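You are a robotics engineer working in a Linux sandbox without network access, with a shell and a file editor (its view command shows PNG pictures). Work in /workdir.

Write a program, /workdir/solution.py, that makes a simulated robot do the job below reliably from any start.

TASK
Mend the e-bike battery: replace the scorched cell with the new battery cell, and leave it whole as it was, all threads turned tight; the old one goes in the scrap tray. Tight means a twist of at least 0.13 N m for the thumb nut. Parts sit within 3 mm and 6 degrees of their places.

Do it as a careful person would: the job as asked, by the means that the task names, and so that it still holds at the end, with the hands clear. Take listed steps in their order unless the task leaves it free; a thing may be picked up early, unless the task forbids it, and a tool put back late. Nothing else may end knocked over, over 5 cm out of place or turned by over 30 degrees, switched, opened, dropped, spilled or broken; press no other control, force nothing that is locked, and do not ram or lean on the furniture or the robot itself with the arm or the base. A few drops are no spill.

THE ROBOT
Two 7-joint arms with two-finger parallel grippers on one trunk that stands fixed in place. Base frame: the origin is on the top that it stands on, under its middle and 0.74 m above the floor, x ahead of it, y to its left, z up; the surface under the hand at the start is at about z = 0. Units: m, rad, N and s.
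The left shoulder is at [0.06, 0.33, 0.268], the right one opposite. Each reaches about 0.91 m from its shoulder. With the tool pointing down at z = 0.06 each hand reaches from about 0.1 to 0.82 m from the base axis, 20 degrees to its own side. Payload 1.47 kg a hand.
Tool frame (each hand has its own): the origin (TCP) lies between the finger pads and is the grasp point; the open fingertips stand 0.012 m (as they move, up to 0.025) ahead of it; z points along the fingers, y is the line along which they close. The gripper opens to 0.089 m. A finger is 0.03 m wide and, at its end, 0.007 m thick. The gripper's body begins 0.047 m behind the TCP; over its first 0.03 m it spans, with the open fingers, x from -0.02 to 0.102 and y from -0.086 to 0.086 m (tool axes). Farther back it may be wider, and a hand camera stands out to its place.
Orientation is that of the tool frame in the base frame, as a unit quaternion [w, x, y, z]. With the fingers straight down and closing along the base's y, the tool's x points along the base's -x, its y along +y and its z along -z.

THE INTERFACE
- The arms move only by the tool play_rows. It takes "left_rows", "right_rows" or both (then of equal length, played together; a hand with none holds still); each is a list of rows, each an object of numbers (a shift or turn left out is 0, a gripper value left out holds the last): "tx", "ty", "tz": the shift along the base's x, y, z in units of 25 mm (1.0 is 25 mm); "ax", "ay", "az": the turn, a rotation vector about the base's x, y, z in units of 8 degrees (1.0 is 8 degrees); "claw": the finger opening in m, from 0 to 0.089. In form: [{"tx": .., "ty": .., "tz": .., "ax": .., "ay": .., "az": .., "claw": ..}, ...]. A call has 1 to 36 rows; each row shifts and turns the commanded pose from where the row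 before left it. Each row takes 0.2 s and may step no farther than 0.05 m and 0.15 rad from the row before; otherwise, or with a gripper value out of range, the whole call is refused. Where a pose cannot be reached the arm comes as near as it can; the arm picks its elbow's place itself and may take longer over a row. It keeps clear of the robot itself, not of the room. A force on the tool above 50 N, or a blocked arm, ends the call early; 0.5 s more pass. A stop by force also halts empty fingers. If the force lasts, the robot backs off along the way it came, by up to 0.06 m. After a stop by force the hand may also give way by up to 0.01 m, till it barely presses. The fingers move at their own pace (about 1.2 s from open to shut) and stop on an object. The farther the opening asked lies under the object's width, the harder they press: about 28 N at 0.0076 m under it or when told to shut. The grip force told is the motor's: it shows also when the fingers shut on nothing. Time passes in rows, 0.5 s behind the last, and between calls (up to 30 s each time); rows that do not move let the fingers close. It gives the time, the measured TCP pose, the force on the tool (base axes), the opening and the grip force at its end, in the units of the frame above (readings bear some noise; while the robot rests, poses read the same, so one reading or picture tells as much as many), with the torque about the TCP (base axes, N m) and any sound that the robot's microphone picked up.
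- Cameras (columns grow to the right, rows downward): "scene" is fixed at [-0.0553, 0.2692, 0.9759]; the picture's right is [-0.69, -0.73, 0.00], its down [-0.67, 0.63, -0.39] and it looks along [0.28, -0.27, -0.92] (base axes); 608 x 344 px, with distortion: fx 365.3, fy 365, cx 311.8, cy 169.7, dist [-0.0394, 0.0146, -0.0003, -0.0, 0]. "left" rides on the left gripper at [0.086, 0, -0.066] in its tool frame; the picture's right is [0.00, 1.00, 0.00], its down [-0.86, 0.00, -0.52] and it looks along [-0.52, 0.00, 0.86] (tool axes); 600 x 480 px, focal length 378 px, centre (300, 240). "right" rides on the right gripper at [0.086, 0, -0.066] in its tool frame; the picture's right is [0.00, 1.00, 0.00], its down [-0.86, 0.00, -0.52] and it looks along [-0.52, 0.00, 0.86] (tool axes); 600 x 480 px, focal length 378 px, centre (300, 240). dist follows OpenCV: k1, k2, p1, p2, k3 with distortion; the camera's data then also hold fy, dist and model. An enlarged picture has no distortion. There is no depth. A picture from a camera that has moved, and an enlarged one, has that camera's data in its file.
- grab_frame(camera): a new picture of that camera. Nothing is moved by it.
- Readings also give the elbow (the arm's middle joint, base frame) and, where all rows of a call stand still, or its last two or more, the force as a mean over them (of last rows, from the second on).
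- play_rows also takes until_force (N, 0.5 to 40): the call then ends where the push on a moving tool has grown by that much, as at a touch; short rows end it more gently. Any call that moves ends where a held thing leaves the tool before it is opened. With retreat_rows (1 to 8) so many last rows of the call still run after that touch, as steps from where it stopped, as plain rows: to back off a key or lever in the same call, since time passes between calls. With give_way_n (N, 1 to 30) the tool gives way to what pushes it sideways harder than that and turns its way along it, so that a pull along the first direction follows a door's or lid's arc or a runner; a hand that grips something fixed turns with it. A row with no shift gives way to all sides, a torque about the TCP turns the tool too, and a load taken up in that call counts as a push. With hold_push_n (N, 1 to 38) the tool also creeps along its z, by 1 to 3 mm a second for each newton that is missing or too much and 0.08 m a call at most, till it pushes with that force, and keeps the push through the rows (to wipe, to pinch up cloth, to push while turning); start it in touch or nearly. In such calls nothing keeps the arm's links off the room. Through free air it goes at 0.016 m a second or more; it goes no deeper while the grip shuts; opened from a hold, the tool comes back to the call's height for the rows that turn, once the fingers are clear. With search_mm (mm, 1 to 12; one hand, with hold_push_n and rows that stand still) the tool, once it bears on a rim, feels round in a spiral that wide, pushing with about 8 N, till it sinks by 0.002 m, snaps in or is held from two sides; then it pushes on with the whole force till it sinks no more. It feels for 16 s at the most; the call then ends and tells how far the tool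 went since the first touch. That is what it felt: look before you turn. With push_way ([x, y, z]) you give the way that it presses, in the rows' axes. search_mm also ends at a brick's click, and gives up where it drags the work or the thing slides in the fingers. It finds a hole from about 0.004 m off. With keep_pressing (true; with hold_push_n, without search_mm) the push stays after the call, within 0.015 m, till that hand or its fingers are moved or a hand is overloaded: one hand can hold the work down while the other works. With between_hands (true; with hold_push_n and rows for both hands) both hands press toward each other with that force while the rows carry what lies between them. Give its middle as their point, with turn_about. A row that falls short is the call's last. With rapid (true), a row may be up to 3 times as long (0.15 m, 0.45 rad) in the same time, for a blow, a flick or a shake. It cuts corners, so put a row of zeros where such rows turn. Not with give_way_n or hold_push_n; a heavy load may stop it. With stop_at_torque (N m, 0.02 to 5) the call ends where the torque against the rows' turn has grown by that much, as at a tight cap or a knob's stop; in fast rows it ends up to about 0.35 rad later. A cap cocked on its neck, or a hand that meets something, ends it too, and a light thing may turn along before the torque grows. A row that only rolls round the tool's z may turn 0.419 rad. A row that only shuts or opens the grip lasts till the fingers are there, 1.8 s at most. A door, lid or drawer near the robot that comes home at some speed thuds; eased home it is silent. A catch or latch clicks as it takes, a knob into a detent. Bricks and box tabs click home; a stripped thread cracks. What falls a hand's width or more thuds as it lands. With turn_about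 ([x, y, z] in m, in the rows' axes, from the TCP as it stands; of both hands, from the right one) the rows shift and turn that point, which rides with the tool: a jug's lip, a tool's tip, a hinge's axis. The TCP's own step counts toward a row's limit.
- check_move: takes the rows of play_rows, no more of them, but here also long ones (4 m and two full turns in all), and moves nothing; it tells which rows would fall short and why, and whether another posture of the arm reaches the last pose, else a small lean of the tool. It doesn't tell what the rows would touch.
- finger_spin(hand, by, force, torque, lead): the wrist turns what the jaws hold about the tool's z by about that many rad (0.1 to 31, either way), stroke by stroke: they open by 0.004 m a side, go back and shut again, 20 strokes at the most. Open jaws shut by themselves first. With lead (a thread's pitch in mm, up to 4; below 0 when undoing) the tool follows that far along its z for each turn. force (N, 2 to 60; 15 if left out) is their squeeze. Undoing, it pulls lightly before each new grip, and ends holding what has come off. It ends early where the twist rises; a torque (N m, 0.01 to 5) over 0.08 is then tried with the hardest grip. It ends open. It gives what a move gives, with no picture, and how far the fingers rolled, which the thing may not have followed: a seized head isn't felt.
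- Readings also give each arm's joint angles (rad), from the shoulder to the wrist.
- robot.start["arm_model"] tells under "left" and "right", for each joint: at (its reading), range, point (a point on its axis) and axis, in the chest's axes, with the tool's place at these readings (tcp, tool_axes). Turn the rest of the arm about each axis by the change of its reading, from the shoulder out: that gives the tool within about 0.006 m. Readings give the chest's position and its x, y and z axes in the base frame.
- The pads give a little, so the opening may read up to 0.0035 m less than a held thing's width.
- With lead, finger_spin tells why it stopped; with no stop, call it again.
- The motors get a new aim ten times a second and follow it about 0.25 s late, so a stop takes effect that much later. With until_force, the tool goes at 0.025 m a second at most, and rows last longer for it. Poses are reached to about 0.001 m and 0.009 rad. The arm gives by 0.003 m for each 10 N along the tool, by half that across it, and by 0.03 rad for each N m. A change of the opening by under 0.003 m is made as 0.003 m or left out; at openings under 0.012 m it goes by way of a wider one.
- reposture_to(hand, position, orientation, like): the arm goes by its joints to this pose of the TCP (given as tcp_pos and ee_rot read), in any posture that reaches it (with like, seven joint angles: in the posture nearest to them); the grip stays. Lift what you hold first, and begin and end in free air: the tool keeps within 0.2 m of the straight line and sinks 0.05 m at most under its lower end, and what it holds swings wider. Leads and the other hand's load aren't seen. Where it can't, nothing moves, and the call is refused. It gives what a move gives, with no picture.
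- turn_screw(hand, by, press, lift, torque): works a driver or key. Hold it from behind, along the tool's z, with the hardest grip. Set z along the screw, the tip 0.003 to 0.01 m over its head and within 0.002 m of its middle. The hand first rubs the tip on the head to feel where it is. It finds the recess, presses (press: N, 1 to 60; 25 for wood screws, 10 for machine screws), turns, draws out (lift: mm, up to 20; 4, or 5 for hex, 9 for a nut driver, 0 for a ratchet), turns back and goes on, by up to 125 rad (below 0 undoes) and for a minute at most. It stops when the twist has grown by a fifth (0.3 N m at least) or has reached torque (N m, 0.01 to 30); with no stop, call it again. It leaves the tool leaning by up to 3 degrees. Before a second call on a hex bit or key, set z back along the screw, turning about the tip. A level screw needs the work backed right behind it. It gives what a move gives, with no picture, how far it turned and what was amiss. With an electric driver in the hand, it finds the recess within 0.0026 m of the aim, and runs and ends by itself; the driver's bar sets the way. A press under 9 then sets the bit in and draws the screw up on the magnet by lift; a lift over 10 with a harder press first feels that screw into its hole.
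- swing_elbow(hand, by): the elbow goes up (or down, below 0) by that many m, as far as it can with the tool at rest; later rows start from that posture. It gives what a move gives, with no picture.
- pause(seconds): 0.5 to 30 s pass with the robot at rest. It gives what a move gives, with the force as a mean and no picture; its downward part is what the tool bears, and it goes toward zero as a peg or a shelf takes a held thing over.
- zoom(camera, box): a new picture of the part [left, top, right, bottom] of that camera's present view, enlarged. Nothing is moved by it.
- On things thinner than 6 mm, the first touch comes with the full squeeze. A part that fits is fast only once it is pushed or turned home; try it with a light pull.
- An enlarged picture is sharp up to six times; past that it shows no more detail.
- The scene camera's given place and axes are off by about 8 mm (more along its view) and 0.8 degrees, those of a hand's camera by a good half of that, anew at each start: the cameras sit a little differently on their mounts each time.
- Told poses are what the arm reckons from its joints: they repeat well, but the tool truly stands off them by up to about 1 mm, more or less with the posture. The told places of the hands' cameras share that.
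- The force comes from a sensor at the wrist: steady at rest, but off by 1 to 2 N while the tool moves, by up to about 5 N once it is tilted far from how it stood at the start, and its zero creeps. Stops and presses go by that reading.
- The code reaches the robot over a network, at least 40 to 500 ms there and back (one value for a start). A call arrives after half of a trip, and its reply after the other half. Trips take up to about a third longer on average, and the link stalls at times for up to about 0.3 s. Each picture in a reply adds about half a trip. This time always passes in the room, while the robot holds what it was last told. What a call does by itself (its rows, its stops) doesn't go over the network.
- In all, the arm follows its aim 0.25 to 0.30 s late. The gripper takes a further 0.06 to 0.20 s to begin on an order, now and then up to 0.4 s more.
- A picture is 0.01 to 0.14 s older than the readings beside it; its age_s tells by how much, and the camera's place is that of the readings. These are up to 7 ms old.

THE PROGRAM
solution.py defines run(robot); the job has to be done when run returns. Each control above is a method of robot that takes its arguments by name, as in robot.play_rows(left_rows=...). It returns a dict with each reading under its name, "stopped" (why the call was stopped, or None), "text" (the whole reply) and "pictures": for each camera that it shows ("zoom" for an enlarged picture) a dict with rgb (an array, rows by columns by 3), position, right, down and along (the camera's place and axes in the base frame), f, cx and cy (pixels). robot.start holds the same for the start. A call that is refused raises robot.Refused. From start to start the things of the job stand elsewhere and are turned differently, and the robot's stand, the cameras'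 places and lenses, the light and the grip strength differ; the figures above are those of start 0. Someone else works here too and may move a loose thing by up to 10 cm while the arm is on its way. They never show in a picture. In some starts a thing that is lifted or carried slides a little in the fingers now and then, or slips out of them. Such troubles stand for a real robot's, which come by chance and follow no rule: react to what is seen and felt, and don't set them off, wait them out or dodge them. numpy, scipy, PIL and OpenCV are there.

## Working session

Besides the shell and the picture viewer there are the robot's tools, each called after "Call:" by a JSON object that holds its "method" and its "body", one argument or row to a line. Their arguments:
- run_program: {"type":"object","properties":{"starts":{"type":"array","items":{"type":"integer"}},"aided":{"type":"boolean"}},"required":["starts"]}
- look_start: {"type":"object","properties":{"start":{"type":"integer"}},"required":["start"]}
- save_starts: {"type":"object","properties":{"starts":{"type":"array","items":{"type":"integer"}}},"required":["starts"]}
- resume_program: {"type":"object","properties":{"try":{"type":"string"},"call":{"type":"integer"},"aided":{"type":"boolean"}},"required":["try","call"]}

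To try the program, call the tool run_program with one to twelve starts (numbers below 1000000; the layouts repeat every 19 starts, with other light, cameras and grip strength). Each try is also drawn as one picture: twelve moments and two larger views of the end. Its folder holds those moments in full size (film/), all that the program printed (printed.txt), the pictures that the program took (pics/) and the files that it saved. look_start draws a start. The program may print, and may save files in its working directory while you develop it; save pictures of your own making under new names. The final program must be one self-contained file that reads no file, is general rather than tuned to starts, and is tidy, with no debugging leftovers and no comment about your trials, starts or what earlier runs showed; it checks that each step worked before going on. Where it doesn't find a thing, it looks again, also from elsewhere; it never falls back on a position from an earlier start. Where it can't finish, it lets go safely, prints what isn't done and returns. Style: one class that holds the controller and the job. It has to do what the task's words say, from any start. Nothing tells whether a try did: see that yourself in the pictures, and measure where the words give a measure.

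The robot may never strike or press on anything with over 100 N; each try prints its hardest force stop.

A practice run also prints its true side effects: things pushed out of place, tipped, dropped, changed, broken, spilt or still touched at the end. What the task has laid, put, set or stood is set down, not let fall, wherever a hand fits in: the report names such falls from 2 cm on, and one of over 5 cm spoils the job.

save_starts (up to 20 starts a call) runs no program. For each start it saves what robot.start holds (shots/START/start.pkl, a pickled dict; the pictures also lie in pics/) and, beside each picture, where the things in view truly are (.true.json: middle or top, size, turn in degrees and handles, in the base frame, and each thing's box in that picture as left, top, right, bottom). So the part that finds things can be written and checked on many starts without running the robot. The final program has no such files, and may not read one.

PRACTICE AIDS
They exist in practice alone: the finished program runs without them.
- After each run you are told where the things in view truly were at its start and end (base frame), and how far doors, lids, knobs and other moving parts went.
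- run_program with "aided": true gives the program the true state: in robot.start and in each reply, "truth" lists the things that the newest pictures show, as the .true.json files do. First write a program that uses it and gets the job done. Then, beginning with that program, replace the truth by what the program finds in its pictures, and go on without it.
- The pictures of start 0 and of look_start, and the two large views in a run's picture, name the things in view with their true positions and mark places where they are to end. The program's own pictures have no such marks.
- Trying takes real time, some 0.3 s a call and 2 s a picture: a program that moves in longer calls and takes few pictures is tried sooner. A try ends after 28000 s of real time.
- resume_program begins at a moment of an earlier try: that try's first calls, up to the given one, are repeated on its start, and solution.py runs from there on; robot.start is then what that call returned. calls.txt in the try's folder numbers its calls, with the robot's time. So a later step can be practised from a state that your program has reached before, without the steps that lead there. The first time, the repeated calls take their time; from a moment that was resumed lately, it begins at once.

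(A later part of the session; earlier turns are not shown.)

View /workdir/tmp/a.png

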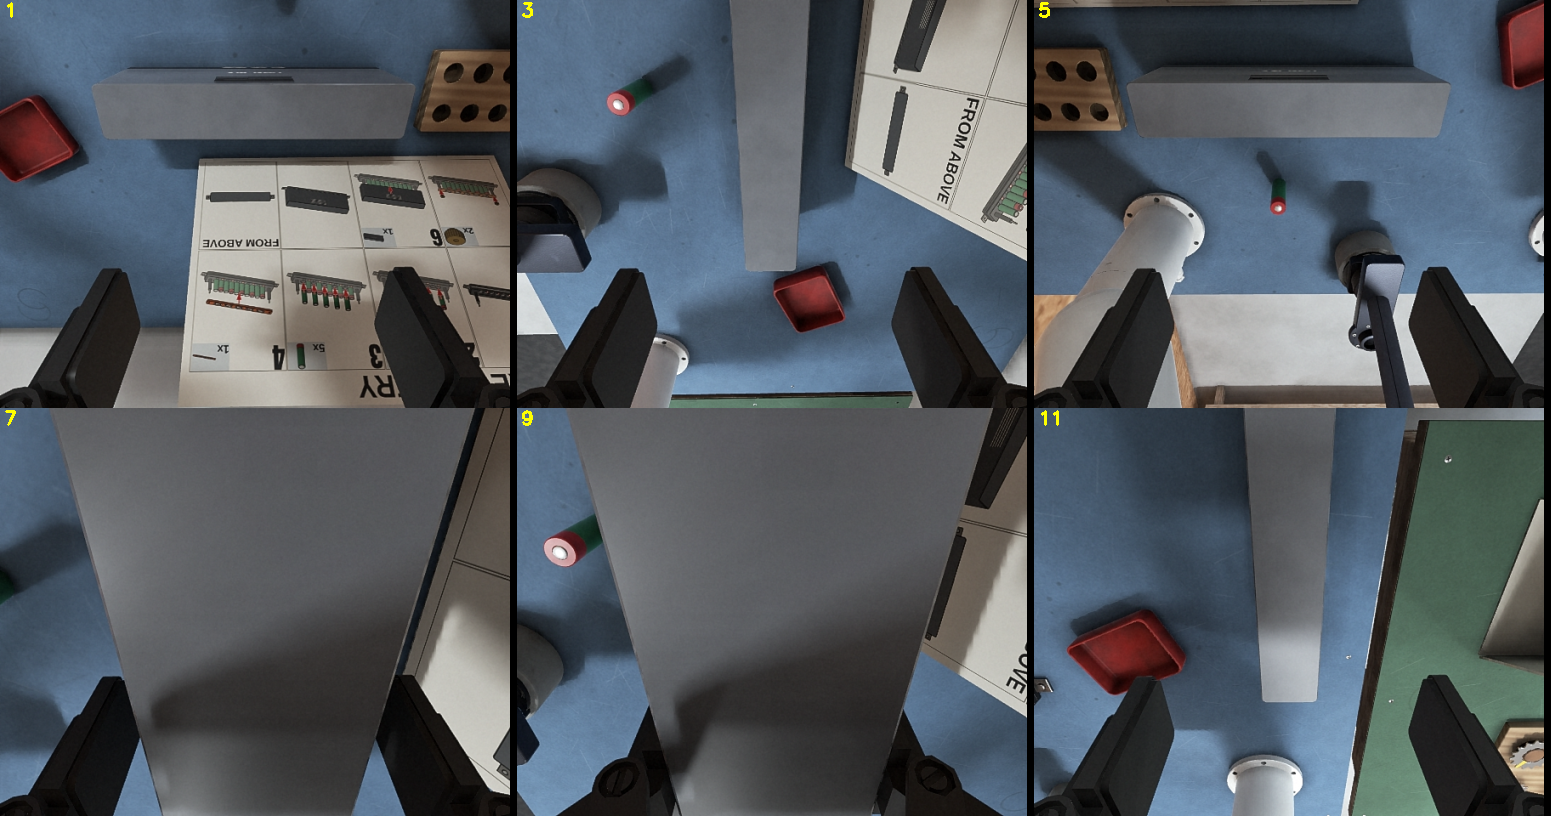

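```bash
mkdir -p /workdir/src; cd /workdir; cat > src/a_head.py <<'EOF'
"""Mend the e-bike battery: swap its scorched cell for the new one and close it up again."""
import itertools

import cv2
import numpy as np
from scipy import ndimage
from scipy.optimize import least_squares

UP = np.array([0.0, 0.0, 1.0])


def turn(vector):
    """Rotation matrix of a rotation vector."""
    return cv2.Rodrigues(np.asarray(vector, float))[0]


def turn_vector(matrix):
    """Rotation vector of a rotation matrix."""
    w, x, y, z = quaternion(matrix)
    size = np.linalg.norm([x, y, z])
    return np.array([x, y, z]) * (2 * np.arctan2(size, w) / size if size > 1e-12 else 2.0)


def quaternion(matrix):
    """Unit quaternion [w, x, y, z] of a rotation matrix, with w >= 0."""
    (a, b, c), (d, e, f), (g, h, i) = matrix
    table = np.array([[1 + a + e + i, h - f, c - g, d - b], [h - f, 1 + a - e - i, b + d, c + g],
                      [c - g, b + d, 1 - a + e - i, f + h], [d - b, c + g, f + h, 1 - a - e + i]])
    q = table[np.argmax(np.diag(table))]
    return q / np.linalg.norm(q) * (1 if q[0] >= 0 else -1)


def rotation(q):
    """Rotation matrix of a quaternion [w, x, y, z]."""
    size = np.linalg.norm(q[1:])
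    return turn(np.array(q[1:]) * (2 * np.arctan2(size, q[0]) / max(size, 1e-12)))


def about_z(degrees):
    return turn(UP * np.radians(degrees))


def tool_axes(yaw, tilt=0.0):
    """Fingers down, the camera looking toward yaw; tilt swings the fingers to the camera's side."""
    return about_z(yaw) @ np.diag([-1.0, 1.0, -1.0]) @ turn([0, np.radians(tilt), 0])


def wrap(degrees, span=360):
    return (degrees + span / 2) % span - span / 2


def bearing(vector):
    return np.degrees(np.arctan2(vector[1], vector[0]))


def at_height(point, z):
    return np.array([point[0], point[1], z], float)


EOF
cat > dev0.py <<'EOF'
class M:
    LENS_PLACE = {'left': np.array([0.0864, 0.0, -0.0669]), 'right': np.array([0.0864, 0.0, -0.0663])}
    def __init__(self, robot):
        self.robot = robot; self.state = robot.start; self.log=open('log.txt','w')
        self.arms = {}; self.aim = {}
        chest = np.array(robot.start['chest position'])
        for hand in ('left', 'right'):
            m = robot.start['arm_model'][hand]
            axis = np.array(m['axis'])
            self.arms[hand] = dict(at=np.array(m['at']), range=np.array(m['range']), point=np.array(m['point']) + chest,
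                                   axis=axis / np.linalg.norm(axis, axis=1)[:, None], tcp=np.array(m['tcp']) + chest,
                                   axes=rotation(quaternion(np.array(m['tool_axes']).T)))
            self.aim[hand] = self.measured(hand)
    def say(self,*a): print(*a,file=self.log,flush=True)
    def call(self, name, **a):
        r = getattr(self.robot, name)(**a)
        if 'left_tcp_pos' in r: self.state = r
        return r
    def measured(self, hand):
        return np.array(self.state[hand + '_tcp_pos']), rotation(self.state[hand + '_ee_rot'])
    def forward(self, hand, q):
        arm = self.arms[hand]; rot, shift, points, axes = np.eye(3), np.zeros(3), [], []
        for point, axis, angle in zip(arm['point'], arm['axis'], q - arm['at']):
            points.append(rot @ point + shift); axes.append(rot @ axis)
            step = turn(axis * angle)
            shift, rot = shift + rot @ (point - step @ point), rot @ step
        return rot @ arm['tcp'] + shift, rot @ arm['axes'], np.array(points), np.array(axes)
    def posture(self, hand, pos, rot, swivel=0.0):
        arm = self.arms[hand]; sign = np.sign(arm['axis'][0, 2])
        heading = np.radians(bearing(pos - 0.27 * rot[:, 2] - arm['point'][0]))
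        q = np.array([sign * heading, 0.1, swivel, 1.9, 0.0, 1.3, 0.0])
        _, start, _, axes = self.forward(hand, q)
        q[6] = np.clip(turn_vector(rot @ start.T) @ axes[6], -2.8, 2.8)
        for _ in range(60):
            tcp, now, points, axes = self.forward(hand, q)
            error = np.r_[pos - tcp, 0.3 * turn_vector(rot @ now.T)]
            if np.linalg.norm(error) < 2e-4: return q
            jac = np.vstack([np.cross(axes, tcp - points).T, 0.3 * axes.T]); jac[:, 2] = 0
            step = jac.T @ np.linalg.solve(jac @ jac.T + 1e-4 * np.eye(6), error)
            q = np.clip(q + step * min(1, 0.4 / np.abs(step).max()), arm['range'][:, 0] + 0.05, arm['range'][:, 1] - 0.05)
        return None
    def brief(self,hand,tag):
        L=self.state; self.say(tag,'t',L['time_s'],hand,L[hand+'_tcp_pos'],'w',L[hand+'_grip_width'],'F',L[hand+'_force'],'J',L[hand+'_joint angles'],'elb',L[hand+'_elbow'],L['stopped'] or '')
    def repost(self,hand,pos,yaw,tilt=0,like=None):
        rot=tool_axes(yaw,tilt); q=self.posture(hand,pos,rot) if like is None else np.array(like)
        if q is None: self.say('no posture',hand,pos,yaw,tilt); return False
        try: self.call('reposture_to',hand=hand,position=[float(v) for v in pos],orientation=quaternion(rot).tolist(),like=q.tolist())
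        except self.robot.Refused as e: self.say('refused',hand,pos,e); return False
        self.aim[hand]=(np.array(pos,float),rot); self.brief(hand,'repost like %s'%np.round(q,2)); return True
    def angles(self,hand,pos,rot):
        yaw=bearing(rot[:,1])-90
        mid=bearing(pos-0.27*rot[:,2]-self.arms[hand]['point'][0])-180
        local=tool_axes(yaw).T@rot
        return mid+wrap(yaw-mid),np.degrees(np.arctan2(local[0,2],local[2,2]))
    def rows(self,hand,pos,rot,step=0.035,spin=0.13):
        p0,r0=self.aim[hand]; a0=np.array(self.angles(hand,p0,r0)); a1=np.array(self.angles(hand,pos,rot))
        n=max(1,int(np.ceil(max(np.linalg.norm(pos-p0)/step,np.radians(np.linalg.norm(a1-a0))/spin))))
        rows=[]
        for k in range(1,n+1):
            r1=tool_axes(*(a0+(a1-a0)*k/n))
            rows.append(dict(zip(('tx','ty','tz','ax','ay','az'),np.r_[(pos-p0)/n/0.025,np.degrees(turn_vector(r1@r0.T))/8].tolist()))); r0=r1
        return rows
    def move(self,hand,pos,yaw,tilt=0,step=0.035,claw=None,**k):
        pos=np.array(pos,float); rot=tool_axes(yaw,tilt); rows=self.rows(hand,pos,rot,step)
        if claw is not None: rows[0]['claw']=claw
        for i in range(0,len(rows),36):
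            r=self.call('play_rows',**{hand+'_rows':rows[i:i+36]},**k)
            if r['stopped']: break
        self.aim[hand]=self.measured(hand) if r['stopped'] else (pos,rot)
        self.brief(hand,'move %s %.0f %.0f'%(np.round(pos,4),yaw,tilt)); return r
    def claw(self,hand,w,**k):
        r=self.call('play_rows',**{hand+'_rows':[{'claw':w}]},**k); self.brief(hand,'claw'); return r
    def pic(self,hand,tag):
        import pickle
        r=self.call('grab_frame',camera=hand); p=dict(r['pictures'][hand]); self.n=getattr(self,'n',0)+1
        p.update(hand=hand,tag=tag,width=self.state[hand+'_grip_width'],truth=r.get('truth'),state={k:v for k,v in self.state.items() if k not in('pictures','text','truth','arm_model')})
        pickle.dump(p,open('q%03d_%s.pkl'%(self.n,tag),'wb'))
    def look(self,hand,x,y,z,tilt,tag='survey',first=False):
        base=self.arms[hand]['point'][0]; pos=np.array([x,y,z]); yaw=bearing(pos-base)-180
        if self.posture(hand,pos,tool_axes(yaw,tilt)) is None: self.say('unreachable',hand,pos,tilt); return
        if first: self.repost(hand,pos,yaw,tilt)
        else: self.move(hand,pos,yaw,tilt,step=0.045)
        self.pic(hand,tag)

def run(robot):
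    m=M(robot)
    T={t['name']:t for t in robot.start['truth']}
    c=np.array(T['battery cover']['centre'])*[1,1,0]
    m.pic('left','start'); m.pic('right','start')
    m.look('right',0.38,-0.30,0.36,0,first=True)
    m.look('left',0.38,0.33,0.36,0,first=True)
    m.look('left',0.27,0.10,0.36,0)
    m.look('left',0.42,0.20,0.36,25)
    m.look('left',c[0]+0.25,c[1]+0.30,0.36,25)
    m.look('left',0.27,c[1]+0.44,0.36,0)
    az=np.degrees(np.arcsin((c[1]+0.44-0.33)/0.42)); pos=np.array([0.06+0.42*np.cos(np.radians(az)),c[1]+0.44,0.52])
    m.move('left',pos,az-180,15)
    q=m.posture('left',pos,tool_axes(az-180,15)); m.say('park q',q)
    m.look('right',c[0]+0.25,-0.38,0.36,25)
    m.look('right',c[0]+0.27,-0.15,0.36,25)
    m.look('right',c[0]+0.22,0.05,0.36,25)
    m.look('right',c[0]+0.05,c[1]+0.04,0.36,25)
    m.look('right',0.22,0.02,0.36,0)
    m.look('right',0.27,-0.12,0.36,0)
    H='right'
    m.move(H,c+[0,-0.06,0.20],-90); m.pic(H,'cover')
    m.move(H,c+[0,0.10,0.20],-90); m.pic(H,'cover')
    m.move(H,c+[0,0,0.20],-90); m.pic(H,'cover')
    m.move(H,c+[0,0,0.125],-90); m.move(H,c+[0,0,0.084],-90,step=0.005,until_force=4)
    m.claw(H,0.0,give_way_n=2); m.say(m.state['text'][-300:]); m.aim[H]=m.measured(H); m.pic(H,'held')
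    r=m.move(H,c+[0,0,0.19],-90,step=0.015); m.pic(H,'held')
    if r['stopped']: m.claw(H,0.089); return
    s=c+[0.22,-0.5,0]
    if m.move(H,c+[0,-0.33,0.19],-90,step=0.025)['stopped']: return
    if m.move(H,s+[0,0,0.19],-180,step=0.025)['stopped']: return
    m.pic(H,'held')
    m.move(H,s+[0,0,0.085],-180,step=0.02); m.move(H,s+[0,0,0.06],-180,step=0.003,until_force=4); m.claw(H,0.089)
    m.move(H,s+[0,0,0.186],-180); m.move(H,s+[-0.06,0,0.186],-180); m.pic(H,'coverdown'); m.move(H,s+[0.10,0,0.186],-180); m.pic(H,'coverdown')
    m.move(H,c+[0,-0.33,0.19],-90)
    for w in (0.089,0.07,0.045,0.02): m.claw(H,w); m.pic(H,'fingers')
    m.claw(H,0.06)
    for dy in (-0.137,0,0.137):
        m.move(H,c+[0,dy,0.16],-90); m.pic(H,'bar')
        if dy<0:
            m.move(H,c+[0,dy,0.16],-10); m.pic(H,'bar')
            m.move(H,c+[0,dy,0.16],-170); m.pic(H,'bar')
    m.move(H,c+[0,0.137,0.125],-90,claw=0.034); m.pic(H,'bar')
    for y in (0,-180,-230):
        r=m.call('check_move',right_rows=m.rows(H,c+[0,0.137,0.114],tool_axes(y),1,3)); m.say('check',y,{k:v for k,v in r.items() if k not in('pictures','truth')})
    m.move(H,c+[0,0.137,0.16],-90)
    m.move(H,c+[0,-0.137,0.2],-90)
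    m.call('grab_frame',camera='scene')
EOF
cat src/a_head.py dev0.py > solution.py; python3 - <<'EOF'
import sys; sys.path.insert(0,'/workdir')
import numpy as np, solution as s
R=s.tool_axes(-130,20); print(np.abs(s.turn(s.turn_vector(R))-R).max(), np.abs(s.rotation(s.quaternion(R))-R).max(), s.quaternion(s.tool_axes(0)))
EOF
```

```text
5.551115123125783e-16 5.551115123125783e-16 [0. 0. 1. 0.]
```

Call:
{"method": "run_program", "body": {
  "starts": [119,121,115,127],
  "aided": true
}}

```text
start 119: the program ran to its end; ended at 96 s after 78 calls; force stops 0; side effects: none; picture: runs/015_start119/film.png
truly, at the start (base frame, m): battery cell middle [0.366, 0.053, 0.035], turned 165.0 degrees; battery cover middle [0.275, 0.18, 0.06], turned -90.0 degrees; pack scrap top [0.294, -0.145, 0.004], turned -90.0 degrees; battery leaflet middle [0.556, 0.299, 0.133], turned -71.0 degrees; cell block middle [0.275, 0.51, 0.011], turned -90.0 degrees; scrap tray middle [0.294, -0.145, 0.013], turned -90.0 degrees
truly, at the end (base frame, m):

start 121: the program ran to its end; ended at 112 s after 78 calls; force stops 0; side effects: none; picture: runs/015_start121/film.png
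truly, at the start (base frame, m): battery cell middle [0.066, 0.16, 0.035], turned 60.0 degrees; battery cover middle [0.175, 0.13, 0.06], turned -90.0 degrees; pack scrap top [0.142, -0.151, 0.004], turned -112.0 degrees; battery leaflet middle [0.405, 0.244, 0.133], turned -73.0 degrees; cell block middle [0.175, 0.46, 0.011], turned -90.0 degrees
truly, at the end (base frame, m):

start 115: the program ran to its end; ended at 95 s after 78 calls; force stops 0; side effects: none; picture: runs/015_start115/film.png
truly, at the start (base frame, m): battery cell middle [0.413, 0.312, 0.035], turned 170.0 degrees; battery cover middle [0.275, 0.03, 0.06], turned -90.0 degrees; pack scrap top [0.148, -0.179, 0.004], turned -97.0 degrees; battery leaflet middle [0.585, 0.021, 0.133], turned -100.0 degrees; scrap tray middle [0.148, -0.179, 0.013], turned -97.0 degrees
truly, at the end (base frame, m):

start 127: the program ran to its end; ended at 56 s after 40 calls; force stops 0; side effects: none; picture: runs/015_start127/film.png
truly, at the start (base frame, m): battery cover middle [0.225, 0.18, 0.06], turned -90.0 degrees; pack scrap top [0.209, -0.077, 0.004], turned -110.0 degrees; cell block middle [0.225, 0.51, 0.011], turned -90.0 degrees; battery leaflet middle [0.485, 0.249, 0.133], turned -82.0 degrees; scrap tray middle [0.209, -0.077, 0.013], turned -110.0 degrees
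truly, at the end (base frame, m): battery cell middle [0.054, 0.436, 0.035], turned -118.0 degrees; battery cover middle [0.225, 0.187, 0.066], turned -90.0 degrees; pack scrap top [0.209, -0.077, 0.004], turned -110.0 degrees; scrap tray middle [0.209, -0.077, 0.013], turned -110.0 degrees; battery leaflet middle [0.485, 0.249, 0.133], turned -82.0 degrees; cell block middle [0.225, 0.51, 0.011], turned -90.0 degrees
```

```bash
cd /workdir; cut -c1-260 runs/015_start119/log.txt | sed 's/ F \[[^]]*\]//' | head -24; grep -h "^check" runs/015_start119/log.txt runs/015_start121/log.txt| cut -c1-700;  tail -12 runs/015_start127/log.txt | cut -c1-400; grep -h "unreach\|refus\|no post" runs/015*/log.txt
```

```text
repost like [ 0.09 -0.52  0.    2.15  0.    1.52  0.  ] t 3.5 right [0.3795, -0.3002, 0.3603] w 0.0887 J [0.103, -0.52, -0.007, 2.145, -0.005, 1.52, 0.005] elb [-0.0398, -0.341, 0.5478] 
repost like [-0.   -0.53  0.    2.15  0.    1.52 -0.  ] t 7.1 left [0.3801, 0.33, 0.3598] w 0.0887 J [0.007, -0.525, -0.002, 2.15, -0.005, 1.518, 0.002] elb [-0.042, 0.3312, 0.5481] 
move [0.27 0.1  0.36] -228 0 t 10.1 left [0.2707, 0.1, 0.3595] w 0.0887 J [0.379, -0.593, 0.311, 2.166, 0.175, 1.546, -0.195] elb [-0.0601, 0.36, 0.5389] 
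move [0.42 0.2  0.36] -200 25 t 12.8 left [0.4196, 0.1994, 0.3598] w 0.0887 J [0.161, -0.677, 0.141, 2.4, 0.133, 0.983, -0.108] elb [-0.0821, 0.3448, 0.5291] 
move [0.525 0.48  0.36 ] -162 25 t 14.9 left [0.5251, 0.4799, 0.3601] w 0.0887 J [-0.199, -0.297, -0.099, 2.122, -0.042, 0.88, 0.031] elb [0.0239, 0.328, 0.563] 
move [0.27 0.62 0.36] -126 0 t 17.8 left [0.2712, 0.6198, 0.3604] w 0.0887 J [-0.494, -0.429, -0.344, 2.051, -0.141, 1.499, 0.143] elb [-0.0159, 0.309, 0.5549] 
move [0.3638 0.62   0.52  ] -136 15 t 20.5 left [0.3642, 0.6202, 0.5203] w 0.0887 J [-0.398, -0.265, -0.276, 1.525, -0.091, 1.609, 0.07] elb [0.0291, 0.3319, 0.5639] 
park q [-7.62568358e-01 -2.52559427e-01  0.00000000e+00  1.52825187e+00
  1.32320011e-04  1.60398385e+00 -3.39033258e-04]
move [ 0.525 -0.38   0.36 ] -186 25 t 21.9 right [0.5249, -0.3803, 0.3605] w 0.0887 J [0.009, -0.367, -0.101, 2.18, -0.049, 0.897, 0.031] elb [0.0039, -0.3359, 0.5598] 
move [ 0.545 -0.15   0.36 ] -160 25 t 23.8 right [0.5451, -0.1498, 0.3604] w 0.0887 J [0.234, -0.199, 0.113, 2.028, 0.028, 0.878, -0.021] elb [0.0521, -0.326, 0.5661] 
move [0.495 0.05  0.36 ] -139 25 t 26.4 right [0.495, 0.0492, 0.36] w 0.0887 J [0.405, 0.0, 0.311, 1.822, 0.003, 0.88, -0.007] elb [0.0991, -0.2959, 0.5609] 
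move [0.325 0.22  0.36 ] -116 25 t 28.3 right [0.3252, 0.2194, 0.3605] w 0.0887 J [0.635, 0.133, 0.524, 1.677, -0.096, 0.915, 0.065] elb [0.112, -0.2591, 0.5519] 
move [0.22 0.02 0.36] -115 0 t 31.0 right [0.2206, 0.0193, 0.3599] w 0.0887 J [0.6, -0.351, 0.436, 1.976, 0.147, 1.487, -0.138] elb [0.001, -0.3432, 0.5599] 
move [ 0.27 -0.12  0.36] -135 0 t 32.7 right [0.27, -0.1204, 0.3595] w 0.0887 J [0.473, -0.623, 0.209, 2.203, 0.124, 1.555, -0.145] elb [-0.06, -0.3789, 0.536] 
move [0.275 0.12  0.2  ] -90 0 t 36.0 right [0.2762, 0.1194, 0.2003] w 0.0887 J [0.66, 0.134, 0.482, 1.979, -0.07, 1.042, -0.396] elb [0.1129, -0.2579, 0.5521] 
move [0.275 0.28  0.2  ] -90 0 t 37.8 right [0.276, 0.2798, 0.1992] w 0.0887 J [0.946, 0.7, 0.452, 1.192, -0.293, 1.312, -0.192] elb [0.173, -0.1338, 0.4619] 
move [0.275 0.18  0.2  ] -90 0 t 40.0 right [0.2751, 0.1806, 0.1999] w 0.0887 J [0.735, 0.339, 0.503, 1.735, -0.176, 1.112, -0.278] elb [0.147, -0.2171, 0.5292] 
move [0.275 0.18  0.125] -90 0 t 42.1 right [0.2763, 0.1792, 0.1246] w 0.0887 J [0.747, 0.428, 0.475, 1.84, -0.236, 0.929, -0.241] elb [0.164, -0.201, 0.515] 
move [0.275 0.18  0.084] -90 0 t 45.3 right [0.2759, 0.1803, 0.0833] w 0.0887 J [0.766, 0.497, 0.45, 1.868, -0.279, 0.838, -0.211] elb [0.1751, -0.188, 0.5032] 
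claw t 47.4 right [0.2749, 0.1805, 0.0833] w 0.0559 J [0.764, 0.496, 0.452, 1.869, -0.278, 0.836, -0.215] elb [0.1751, -0.188, 0.5032] 
t_grip_force: 27.5
right_joint angles: [0.764, 0.496, 0.452, 1.869, -0.278, 0.836, -0.215]
right_elbow: [0.1751, -0.188, 0.5032]
check 0 {'stopped': None, 'text': 'every row is in reach', 'every row is in reach': ''}
check -180 {'stopped': None, 'text': 'every row is in reach', 'every row is in reach': ''}
check -230 {'stopped': None, 'text': 'every row is in reach', 'every row is in reach': ''}
check 0 {'stopped': None, 'text': 'right hand would fall short: row 1 (row 1: the arm would meet the other arm; short by 0.007 m and 0.942 rad; another posture of the arm reaches the last pose)', 'right hand would fall short': 'row 1 (row 1: the arm would meet the other arm; short by 0.007 m and 0.942 rad; another posture of the arm reaches the last pose)'}
check -180 {'stopped': None, 'text': 'every row is in reach', 'every row is in reach': ''}
check -230 {'stopped': None, 'text': 'every row is in reach', 'every row is in reach': ''}
move [0.225 0.18  0.2  ] -90 0 t 43.4 right [0.2252, 0.114, 0.1993] w 0.0888 F [-0.2, -0.3, 0.0] J [0.649, 0.049, 0.574, 2.079, -0.031, 1.019, -0.33] elb [0.089, -0.2721, 0.559] 
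move [0.225 0.18  0.125] -90 0 t 45.2 right [0.2244, 0.1149, 0.1243] w 0.0888 F [-0.1, -0.2, -0.3] J [0.668, 0.18, 0.562, 2.173, -0.131, 0.822, -0.257] elb [0.1179, -0.249, 0.5479] 
move [0.225 0.18  0.084] -90 0 t 47.8 right [0.2244, 0.1148, 0.0831] w 0.0888 F [-0.2, -0.2, -0.1] J [0.689, 0.267, 0.536, 2.204, -0.206, 0.717, -0.204] elb [0.1359, -0.232, 0.5391] 
claw t 50.1 right [0.2246, 0.1147, 0.0834] w 0.0559 F [-0.5, -1.3, 2.7] J [0.689, 0.267, 0.536, 2.204, -0.206, 0.717, -0.204] elb [0.1361, -0.2329, 0.5391] 
_grip_force: 27.2
right_joint angles: [0.689, 0.267, 0.536, 2.204, -0.206, 0.717, -0.204]
right_elbow: [0.1361, -0.2329, 0.5391]
right joints allow a turn about the tool's z of: [3.316, -3.316]
chest position: [-0.0001, -0.0001, 0.2678]
chest axes: [[1.0, 0.0, 0.0], [0.0, 1.0, 0.0], [0.0, 0.0, 1.0]]
move [0.225 0.18  0.19 ] -90 0 t 53.5 right [0.2138, 0.1292, 0.1391] w 0.0559 F [-0.3, 0.0, -2.5] J [0.74, 0.304, 0.56, 1.95, -0.195, 1.096, -0.182] elb [0.137, -0.222, 0.5339] stopped in row 9 (right hand): the arm was blocked; the commanded pose is now the measured one
claw t 55.4 right [0.2142, 0.1293, 0.1394] w 0.0888 F [0.1, 0.0, 0.1] J [0.738, 0.302, 0.56, 1.95, -0.194, 1.096, -0.183] elb [0.137, -0.222, 0.5339] 
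```

View /workdir/runs/015_start127/film.png

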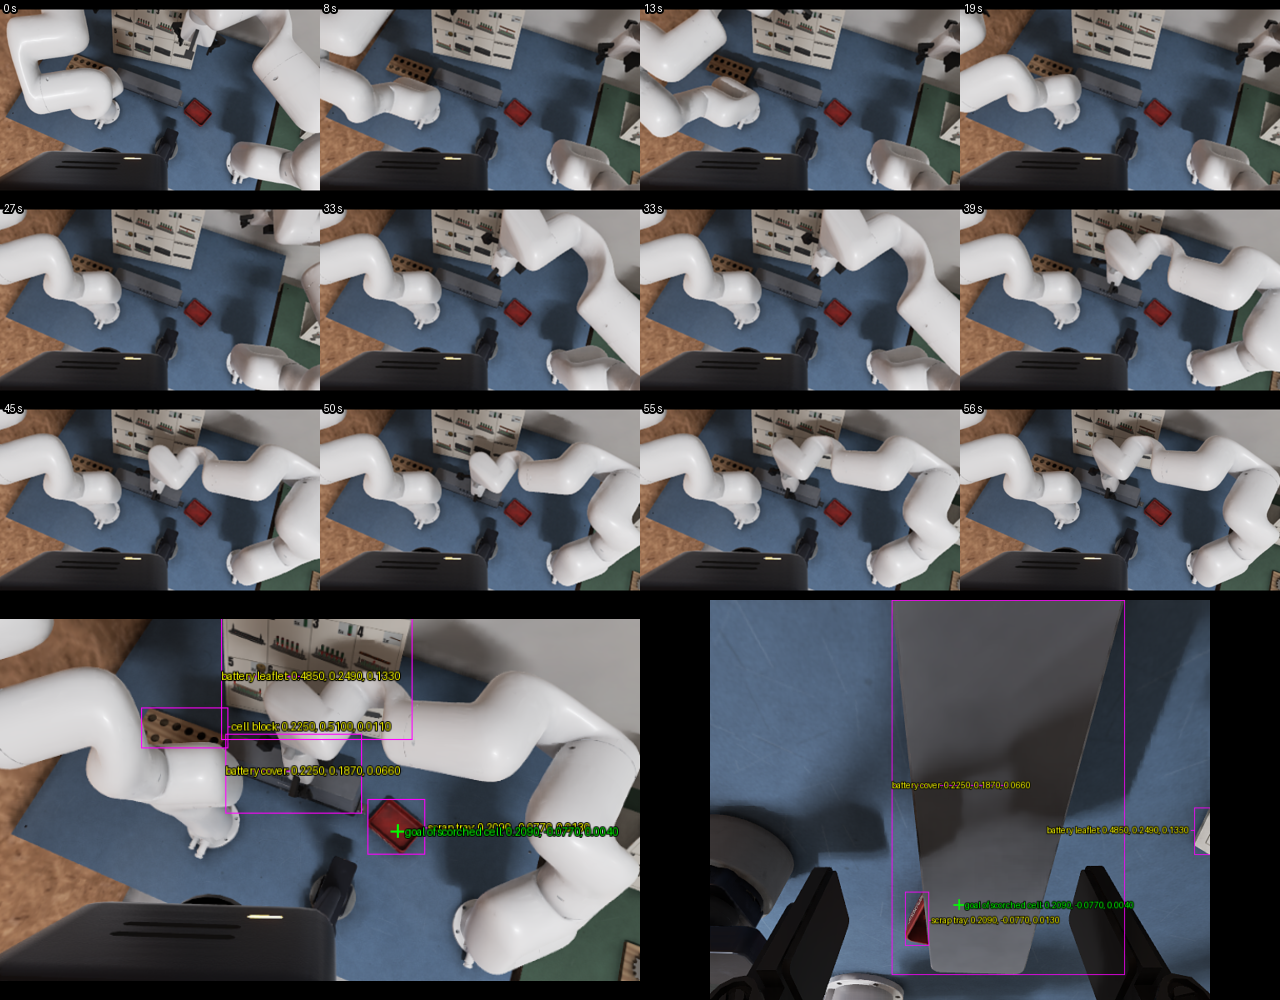

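```bash
cd /workdir; grep -n "0.28 " runs/015_start127/log.txt | cut -c1-250; python3 - <<'EOF'
s=open('/workdir/dev0.py').read()
s=s.replace("""        self.aim[hand]=self.measured(hand) if r['stopped'] else (pos,rot)
""","""        mp,mr=self.measured(hand); short=np.linalg.norm(mp-pos)>0.004 or np.linalg.norm(turn_vector(mr@rot.T))>0.03
        if short: self.say('SHORT',[l for l in r['text'].split('\\n') if not l.startswith(('left_','right_','chest','head'))])
        self.aim[hand]=self.measured(hand) if r['stopped'] or short else (pos,rot)
""")
s=s.replace("def run(robot):","""def park(m,bulge,ymax):
    j1=-np.radians(wrap(bulge+90)); j1=np.clip(j1,-2.8,2.8)
    for az in range(60,-20,-5):
        j3=np.radians(wrap(-az-np.degrees(j1)))
        q=np.array([j1,0,j3,1.1,0,1.5,0]); p,R,pts,_=m.forward('left',q)
        if p[1]<ymax and abs(j3)<2.85: break
    m.say('park',np.round(q,2),np.round(p,3))
    m.call('reposture_to',hand='left',position=p.tolist(),orientation=quaternion(R).tolist(),like=q.tolist()); m.aim['left']=(p,R); m.brief('left','parked')
def run0(robot):""")
open('/workdir/dev0.py','w').write(s)
EOF
cat > dev1.py <<'EOF'
def scan(m,hand,cell):
    for tilt in (-45,-30,-15,0,25,45,65):
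        line=''
        for yaw in range(-180,180,30):
            p=at_height(cell,0.06); R=tool_axes(yaw,tilt)
            qs=[m.posture(hand,p,R,s) for s in (0,0.5,-0.5)]
            if all(q is None for q in qs): line+='  . '; continue
            rows=m.rows(hand,p+[0,0,0.0]-0.07*R[:,2]+[0,0,0.2],R,1,1.0); a=m.aim[hand]; m.aim[hand]=(p-0.07*R[:,2]+[0,0,0.2],R); rows+=m.rows(hand,p-0.07*R[:,2],R,1); m.aim[hand]=(p-0.07*R[:,2],R); rows+=m.rows(hand,p,R,1); m.aim[hand]=a
            try: t=m.call('check_move',**{hand+'_rows':rows})['text']
            except m.robot.Refused as e: t=str(e); m.say(t)
            line+=' OK ' if 'every row' in t else ' alt' if 'another posture of the arm reaches' in t else ' oth' if 'other arm' in t else ' bod' if 'body' in t else ' ?? '
            if line.endswith(('?? ','alt')) and getattr(m,'nt',0)<6: m.nt=getattr(m,'nt',0)+1; m.say('   ',t)
        m.say('SCAN',hand,'%4d'%tilt,line)
def run(robot):
    m=M(robot)
    T={t['name']:t for t in robot.start['truth']}
    c=np.array(T['battery cover']['centre'])*[1,1,0]
    cell=np.array(T['battery cell']['centre']) if 'battery cell' in T else np.array([0.054,0.436,0])
    m.say('c',c,'cell',cell)
    m.look('right',0.38,-0.30,0.36,0,first=True)
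    m.look('left',0.38,0.33,0.36,0,first=True)
    m.say('SCAN           '+''.join('%4d'%y for y in range(-180,180,30)))
    scan(m,'left',cell)
    park(m,bearing(cell-[0.06,0.33,0])+180,c[1]+0.45)
    m.look('right',0.3,0.0,0.3,0)
    scan(m,'right',cell)
    park(m,170,c[1]+0.45)
    H='right'
    m.move(H,c+[0,0.05,0.17],-90)
    for z in (0.114,0.16):
      line=''
      for y in range(-300,61,20):
        t=m.call('check_move',right_rows=m.rows(H,c+[0,0.137,z],tool_axes(y),1,1))['text']
        line+=' %d:%s'%(y,'OK' if 'every row' in t else 'oth' if 'other arm' in t else 'x')
      m.say('NUT',z,line)
    m.call('grab_frame',camera='scene')
EOF
cat src/a_head.py dev0.py dev1.py > solution.py
```

```text
17:move [0.225 0.28  0.2  ] -90 0 t 41.5 right [0.2253, 0.2143, 0.1998] w 0.0888 F [0.4, -0.2, 0.1] J [0.812, 0.405, 0.555, 1.66, -0.23, 1.145, -0.143] elb [0.1481, -0.1979, 0.5201] 
```

Call:
{"method": "run_program", "body": {
  "starts": [0,6,7,9,11,13,4,5],
  "aided": true
}}

```text
start 0: the program ran to its end; ended at 45 s after 141 calls; force stops 0; side effects: none; picture: runs/016_start0/film.png
truly, at the start (base frame, m): battery cell middle [0.003, 0.233, 0.035], turned -59.0 degrees; battery cover middle [0.225, 0.08, 0.06], turned -90.0 degrees; pack scrap top [0.175, -0.213, 0.004], turned -69.0 degrees; battery leaflet middle [0.472, 0.137, 0.133], turned -101.0 degrees; cell block middle [0.225, 0.41, 0.011], turned -90.0 degrees; scrap tray middle [0.175, -0.213, 0.013], turned -69.0 degrees
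truly, at the end (base frame, m): battery cell middle [0.003, 0.233, 0.035], turned -59.0 degrees; battery cover middle [0.225, 0.08, 0.06], turned -90.0 degrees; pack scrap top [0.175, -0.213, 0.004], turned -69.0 degrees; battery leaflet middle [0.472, 0.137, 0.133], turned -101.0 degrees; cell block middle [0.225, 0.41, 0.011], turned -90.0 degrees; scrap tray middle [0.175, -0.213, 0.013], turned -69.0 degrees

start 6: the program ran to its end; ended at 34 s after 94 calls; force stops 0; side effects: none; picture: runs/016_start6/film.png
truly, at the start (base frame, m): battery cell middle [0.073, 0.436, 0.035], turned -61.0 degrees; battery cover middle [0.225, 0.18, 0.06], turned -90.0 degrees; pack scrap top [0.165, -0.137, 0.004], turned -108.0 degrees; battery leaflet middle [0.509, 0.139, 0.133], turned -107.0 degrees; cell block middle [0.225, 0.51, 0.011], turned -90.0 degrees; scrap tray middle [0.165, -0.137, 0.013], turned -108.0 degrees
truly, at the end (base frame, m): battery cell middle [0.073, 0.436, 0.035], turned -61.0 degrees; battery cover middle [0.225, 0.18, 0.06], turned -90.0 degrees; pack scrap top [0.165, -0.137, 0.004], turned -108.0 degrees; battery leaflet middle [0.509, 0.139, 0.133], turned -107.0 degrees; cell block middle [0.225, 0.51, 0.011], turned -90.0 degrees; scrap tray middle [0.165, -0.137, 0.013], turned -108.0 degrees

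start 7: the program ran to its end; ended at 46 s after 164 calls; force stops 3, the hardest at 226 N; side effects: none; picture: runs/016_start7/film.png
truly, at the start (base frame, m): battery cell middle [0.066, 0.16, 0.035], turned 60.0 degrees; battery cover middle [0.175, 0.13, 0.06], turned -90.0 degrees; pack scrap top [0.142, -0.151, 0.004], turned -112.0 degrees; battery leaflet middle [0.405, 0.244, 0.133], turned -73.0 degrees; cell block middle [0.175, 0.46, 0.011], turned -90.0 degrees
truly, at the end (base frame, m): battery cell middle [0.066, 0.16, 0.035], turned 60.0 degrees; battery cover middle [0.175, 0.13, 0.06], turned -90.0 degrees; pack scrap top [0.142, -0.151, 0.004], turned -112.0 degrees; battery leaflet middle [0.405, 0.244, 0.133], turned -73.0 degrees; cell block middle [0.175, 0.46, 0.011], turned -90.0 degrees; scrap tray middle [0.142, -0.151, 0.013], turned -112.0 degrees

start 9: the program ran to its end; ended at 73 s after 122 calls; force stops 0; side effects: none; picture: runs/016_start9/film.png
truly, at the start (base frame, m): battery cell middle [0.149, 0.305, 0.035], turned 153.0 degrees; battery cover middle [0.275, 0.13, 0.06], turned -90.0 degrees; pack scrap top [0.143, -0.111, 0.004], turned -57.0 degrees; cell block middle [0.275, 0.46, 0.011], turned -90.0 degrees; battery leaflet middle [0.485, 0.001, 0.133], turned -70.0 degrees
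truly, at the end (base frame, m): battery cell middle [0.149, 0.305, 0.035], turned 153.0 degrees; battery cover middle [0.275, 0.13, 0.06], turned -90.0 degrees; pack scrap top [0.143, -0.111, 0.004], turned -57.0 degrees; battery leaflet middle [0.485, 0.001, 0.133], turned -70.0 degrees; cell block middle [0.275, 0.46, 0.011], turned -90.0 degrees; scrap tray middle [0.143, -0.111, 0.013], turned -57.0 degrees

start 11: the program ran to its end; ended at 75 s after 134 calls; force stops 0; side effects: none; picture: runs/016_start11/film.png
truly, at the start (base frame, m): battery cell middle [0.032, 0.243, 0.035], turned 152.0 degrees; battery cover middle [0.175, 0.13, 0.06], turned -90.0 degrees; pack scrap top [0.105, -0.154, 0.004], turned -126.0 degrees; battery leaflet middle [0.441, 0.09, 0.133], turned -84.0 degrees; cell block middle [0.175, 0.46, 0.011], turned -90.0 degrees
truly, at the end (base frame, m): battery cell middle [0.032, 0.243, 0.035], turned 152.0 degrees; battery cover middle [0.175, 0.13, 0.06], turned -90.0 degrees; pack scrap top [0.105, -0.154, 0.004], turned -126.0 degrees; battery leaflet middle [0.441, 0.09, 0.133], turned -84.0 degrees; cell block middle [0.175, 0.46, 0.011], turned -90.0 degrees; scrap tray middle [0.105, -0.154, 0.013], turned -126.0 degrees

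start 13: the program ran to its end; ended at 32 s after 93 calls; force stops 0; side effects: none; picture: runs/016_start13/film.png
truly, at the start (base frame, m): battery cover middle [0.225, 0.18, 0.06], turned -90.0 degrees; pack scrap top [0.209, -0.077, 0.004], turned -110.0 degrees; battery leaflet middle [0.484, 0.25, 0.133], turned -82.0 degrees; scrap tray middle [0.209, -0.077, 0.013], turned -110.0 degrees; cell block middle [0.225, 0.51, 0.011], turned -90.0 degrees
truly, at the end (base frame, m): battery cell middle [0.054, 0.436, 0.035], turned -118.0 degrees; battery cover middle [0.225, 0.18, 0.06], turned -90.0 degrees; pack scrap top [0.209, -0.077, 0.004], turned -110.0 degrees; battery leaflet middle [0.484, 0.25, 0.133], turned -82.0 degrees; cell block middle [0.225, 0.51, 0.011], turned -90.0 degrees; scrap tray middle [0.209, -0.077, 0.013], turned -110.0 degrees

start 4: the program ran to its end; ended at 34 s after 152 calls; force stops 0; side effects: none; picture: runs/016_start4/film.png
truly, at the start (base frame, m): battery cell middle [0.4, 0.373, 0.035], turned 24.0 degrees; battery cover middle [0.225, 0.18, 0.06], turned -90.0 degrees; pack scrap top [0.341, -0.077, 0.004], turned -94.0 degrees; battery leaflet middle [0.507, 0.091, 0.133], turned -92.0 degrees; scrap tray middle [0.341, -0.077, 0.013], turned -94.0 degrees; cell block middle [0.225, 0.51, 0.011], turned -90.0 degrees
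truly, at the end (base frame, m): battery cell middle [0.4, 0.373, 0.035], turned 24.0 degrees; battery cover middle [0.225, 0.18, 0.06], turned -90.0 degrees; pack scrap top [0.341, -0.077, 0.004], turned -94.0 degrees; battery leaflet middle [0.507, 0.091, 0.133], turned -92.0 degrees; cell block middle [0.225, 0.51, 0.011], turned -90.0 degrees; scrap tray middle [0.341, -0.077, 0.013], turned -94.0 degrees

start 5: the program ran to its end; ended at 43 s after 214 calls; force stops 0; side effects: none; picture: runs/016_start5/film.png
truly, at the start (base frame, m): battery cell middle [0.366, 0.053, 0.035], turned 165.0 degrees; battery cover middle [0.275, 0.18, 0.06], turned -90.0 degrees; pack scrap top [0.294, -0.145, 0.004], turned -90.0 degrees; battery leaflet middle [0.556, 0.299, 0.133], turned -71.0 degrees; cell block middle [0.275, 0.51, 0.011], turned -90.0 degrees; scrap tray middle [0.294, -0.145, 0.013], turned -90.0 degrees
truly, at the end (base frame, m): battery cell middle [0.366, 0.053, 0.035], turned 165.0 degrees; battery cover middle [0.275, 0.18, 0.06], turned -90.0 degrees; pack scrap top [0.294, -0.145, 0.004], turned -90.0 degrees; battery leaflet middle [0.556, 0.299, 0.133], turned -71.0 degrees; cell block middle [0.275, 0.51, 0.011], turned -90.0 degrees; scrap tray middle [0.294, -0.145, 0.013], turned -90.0 degrees
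```

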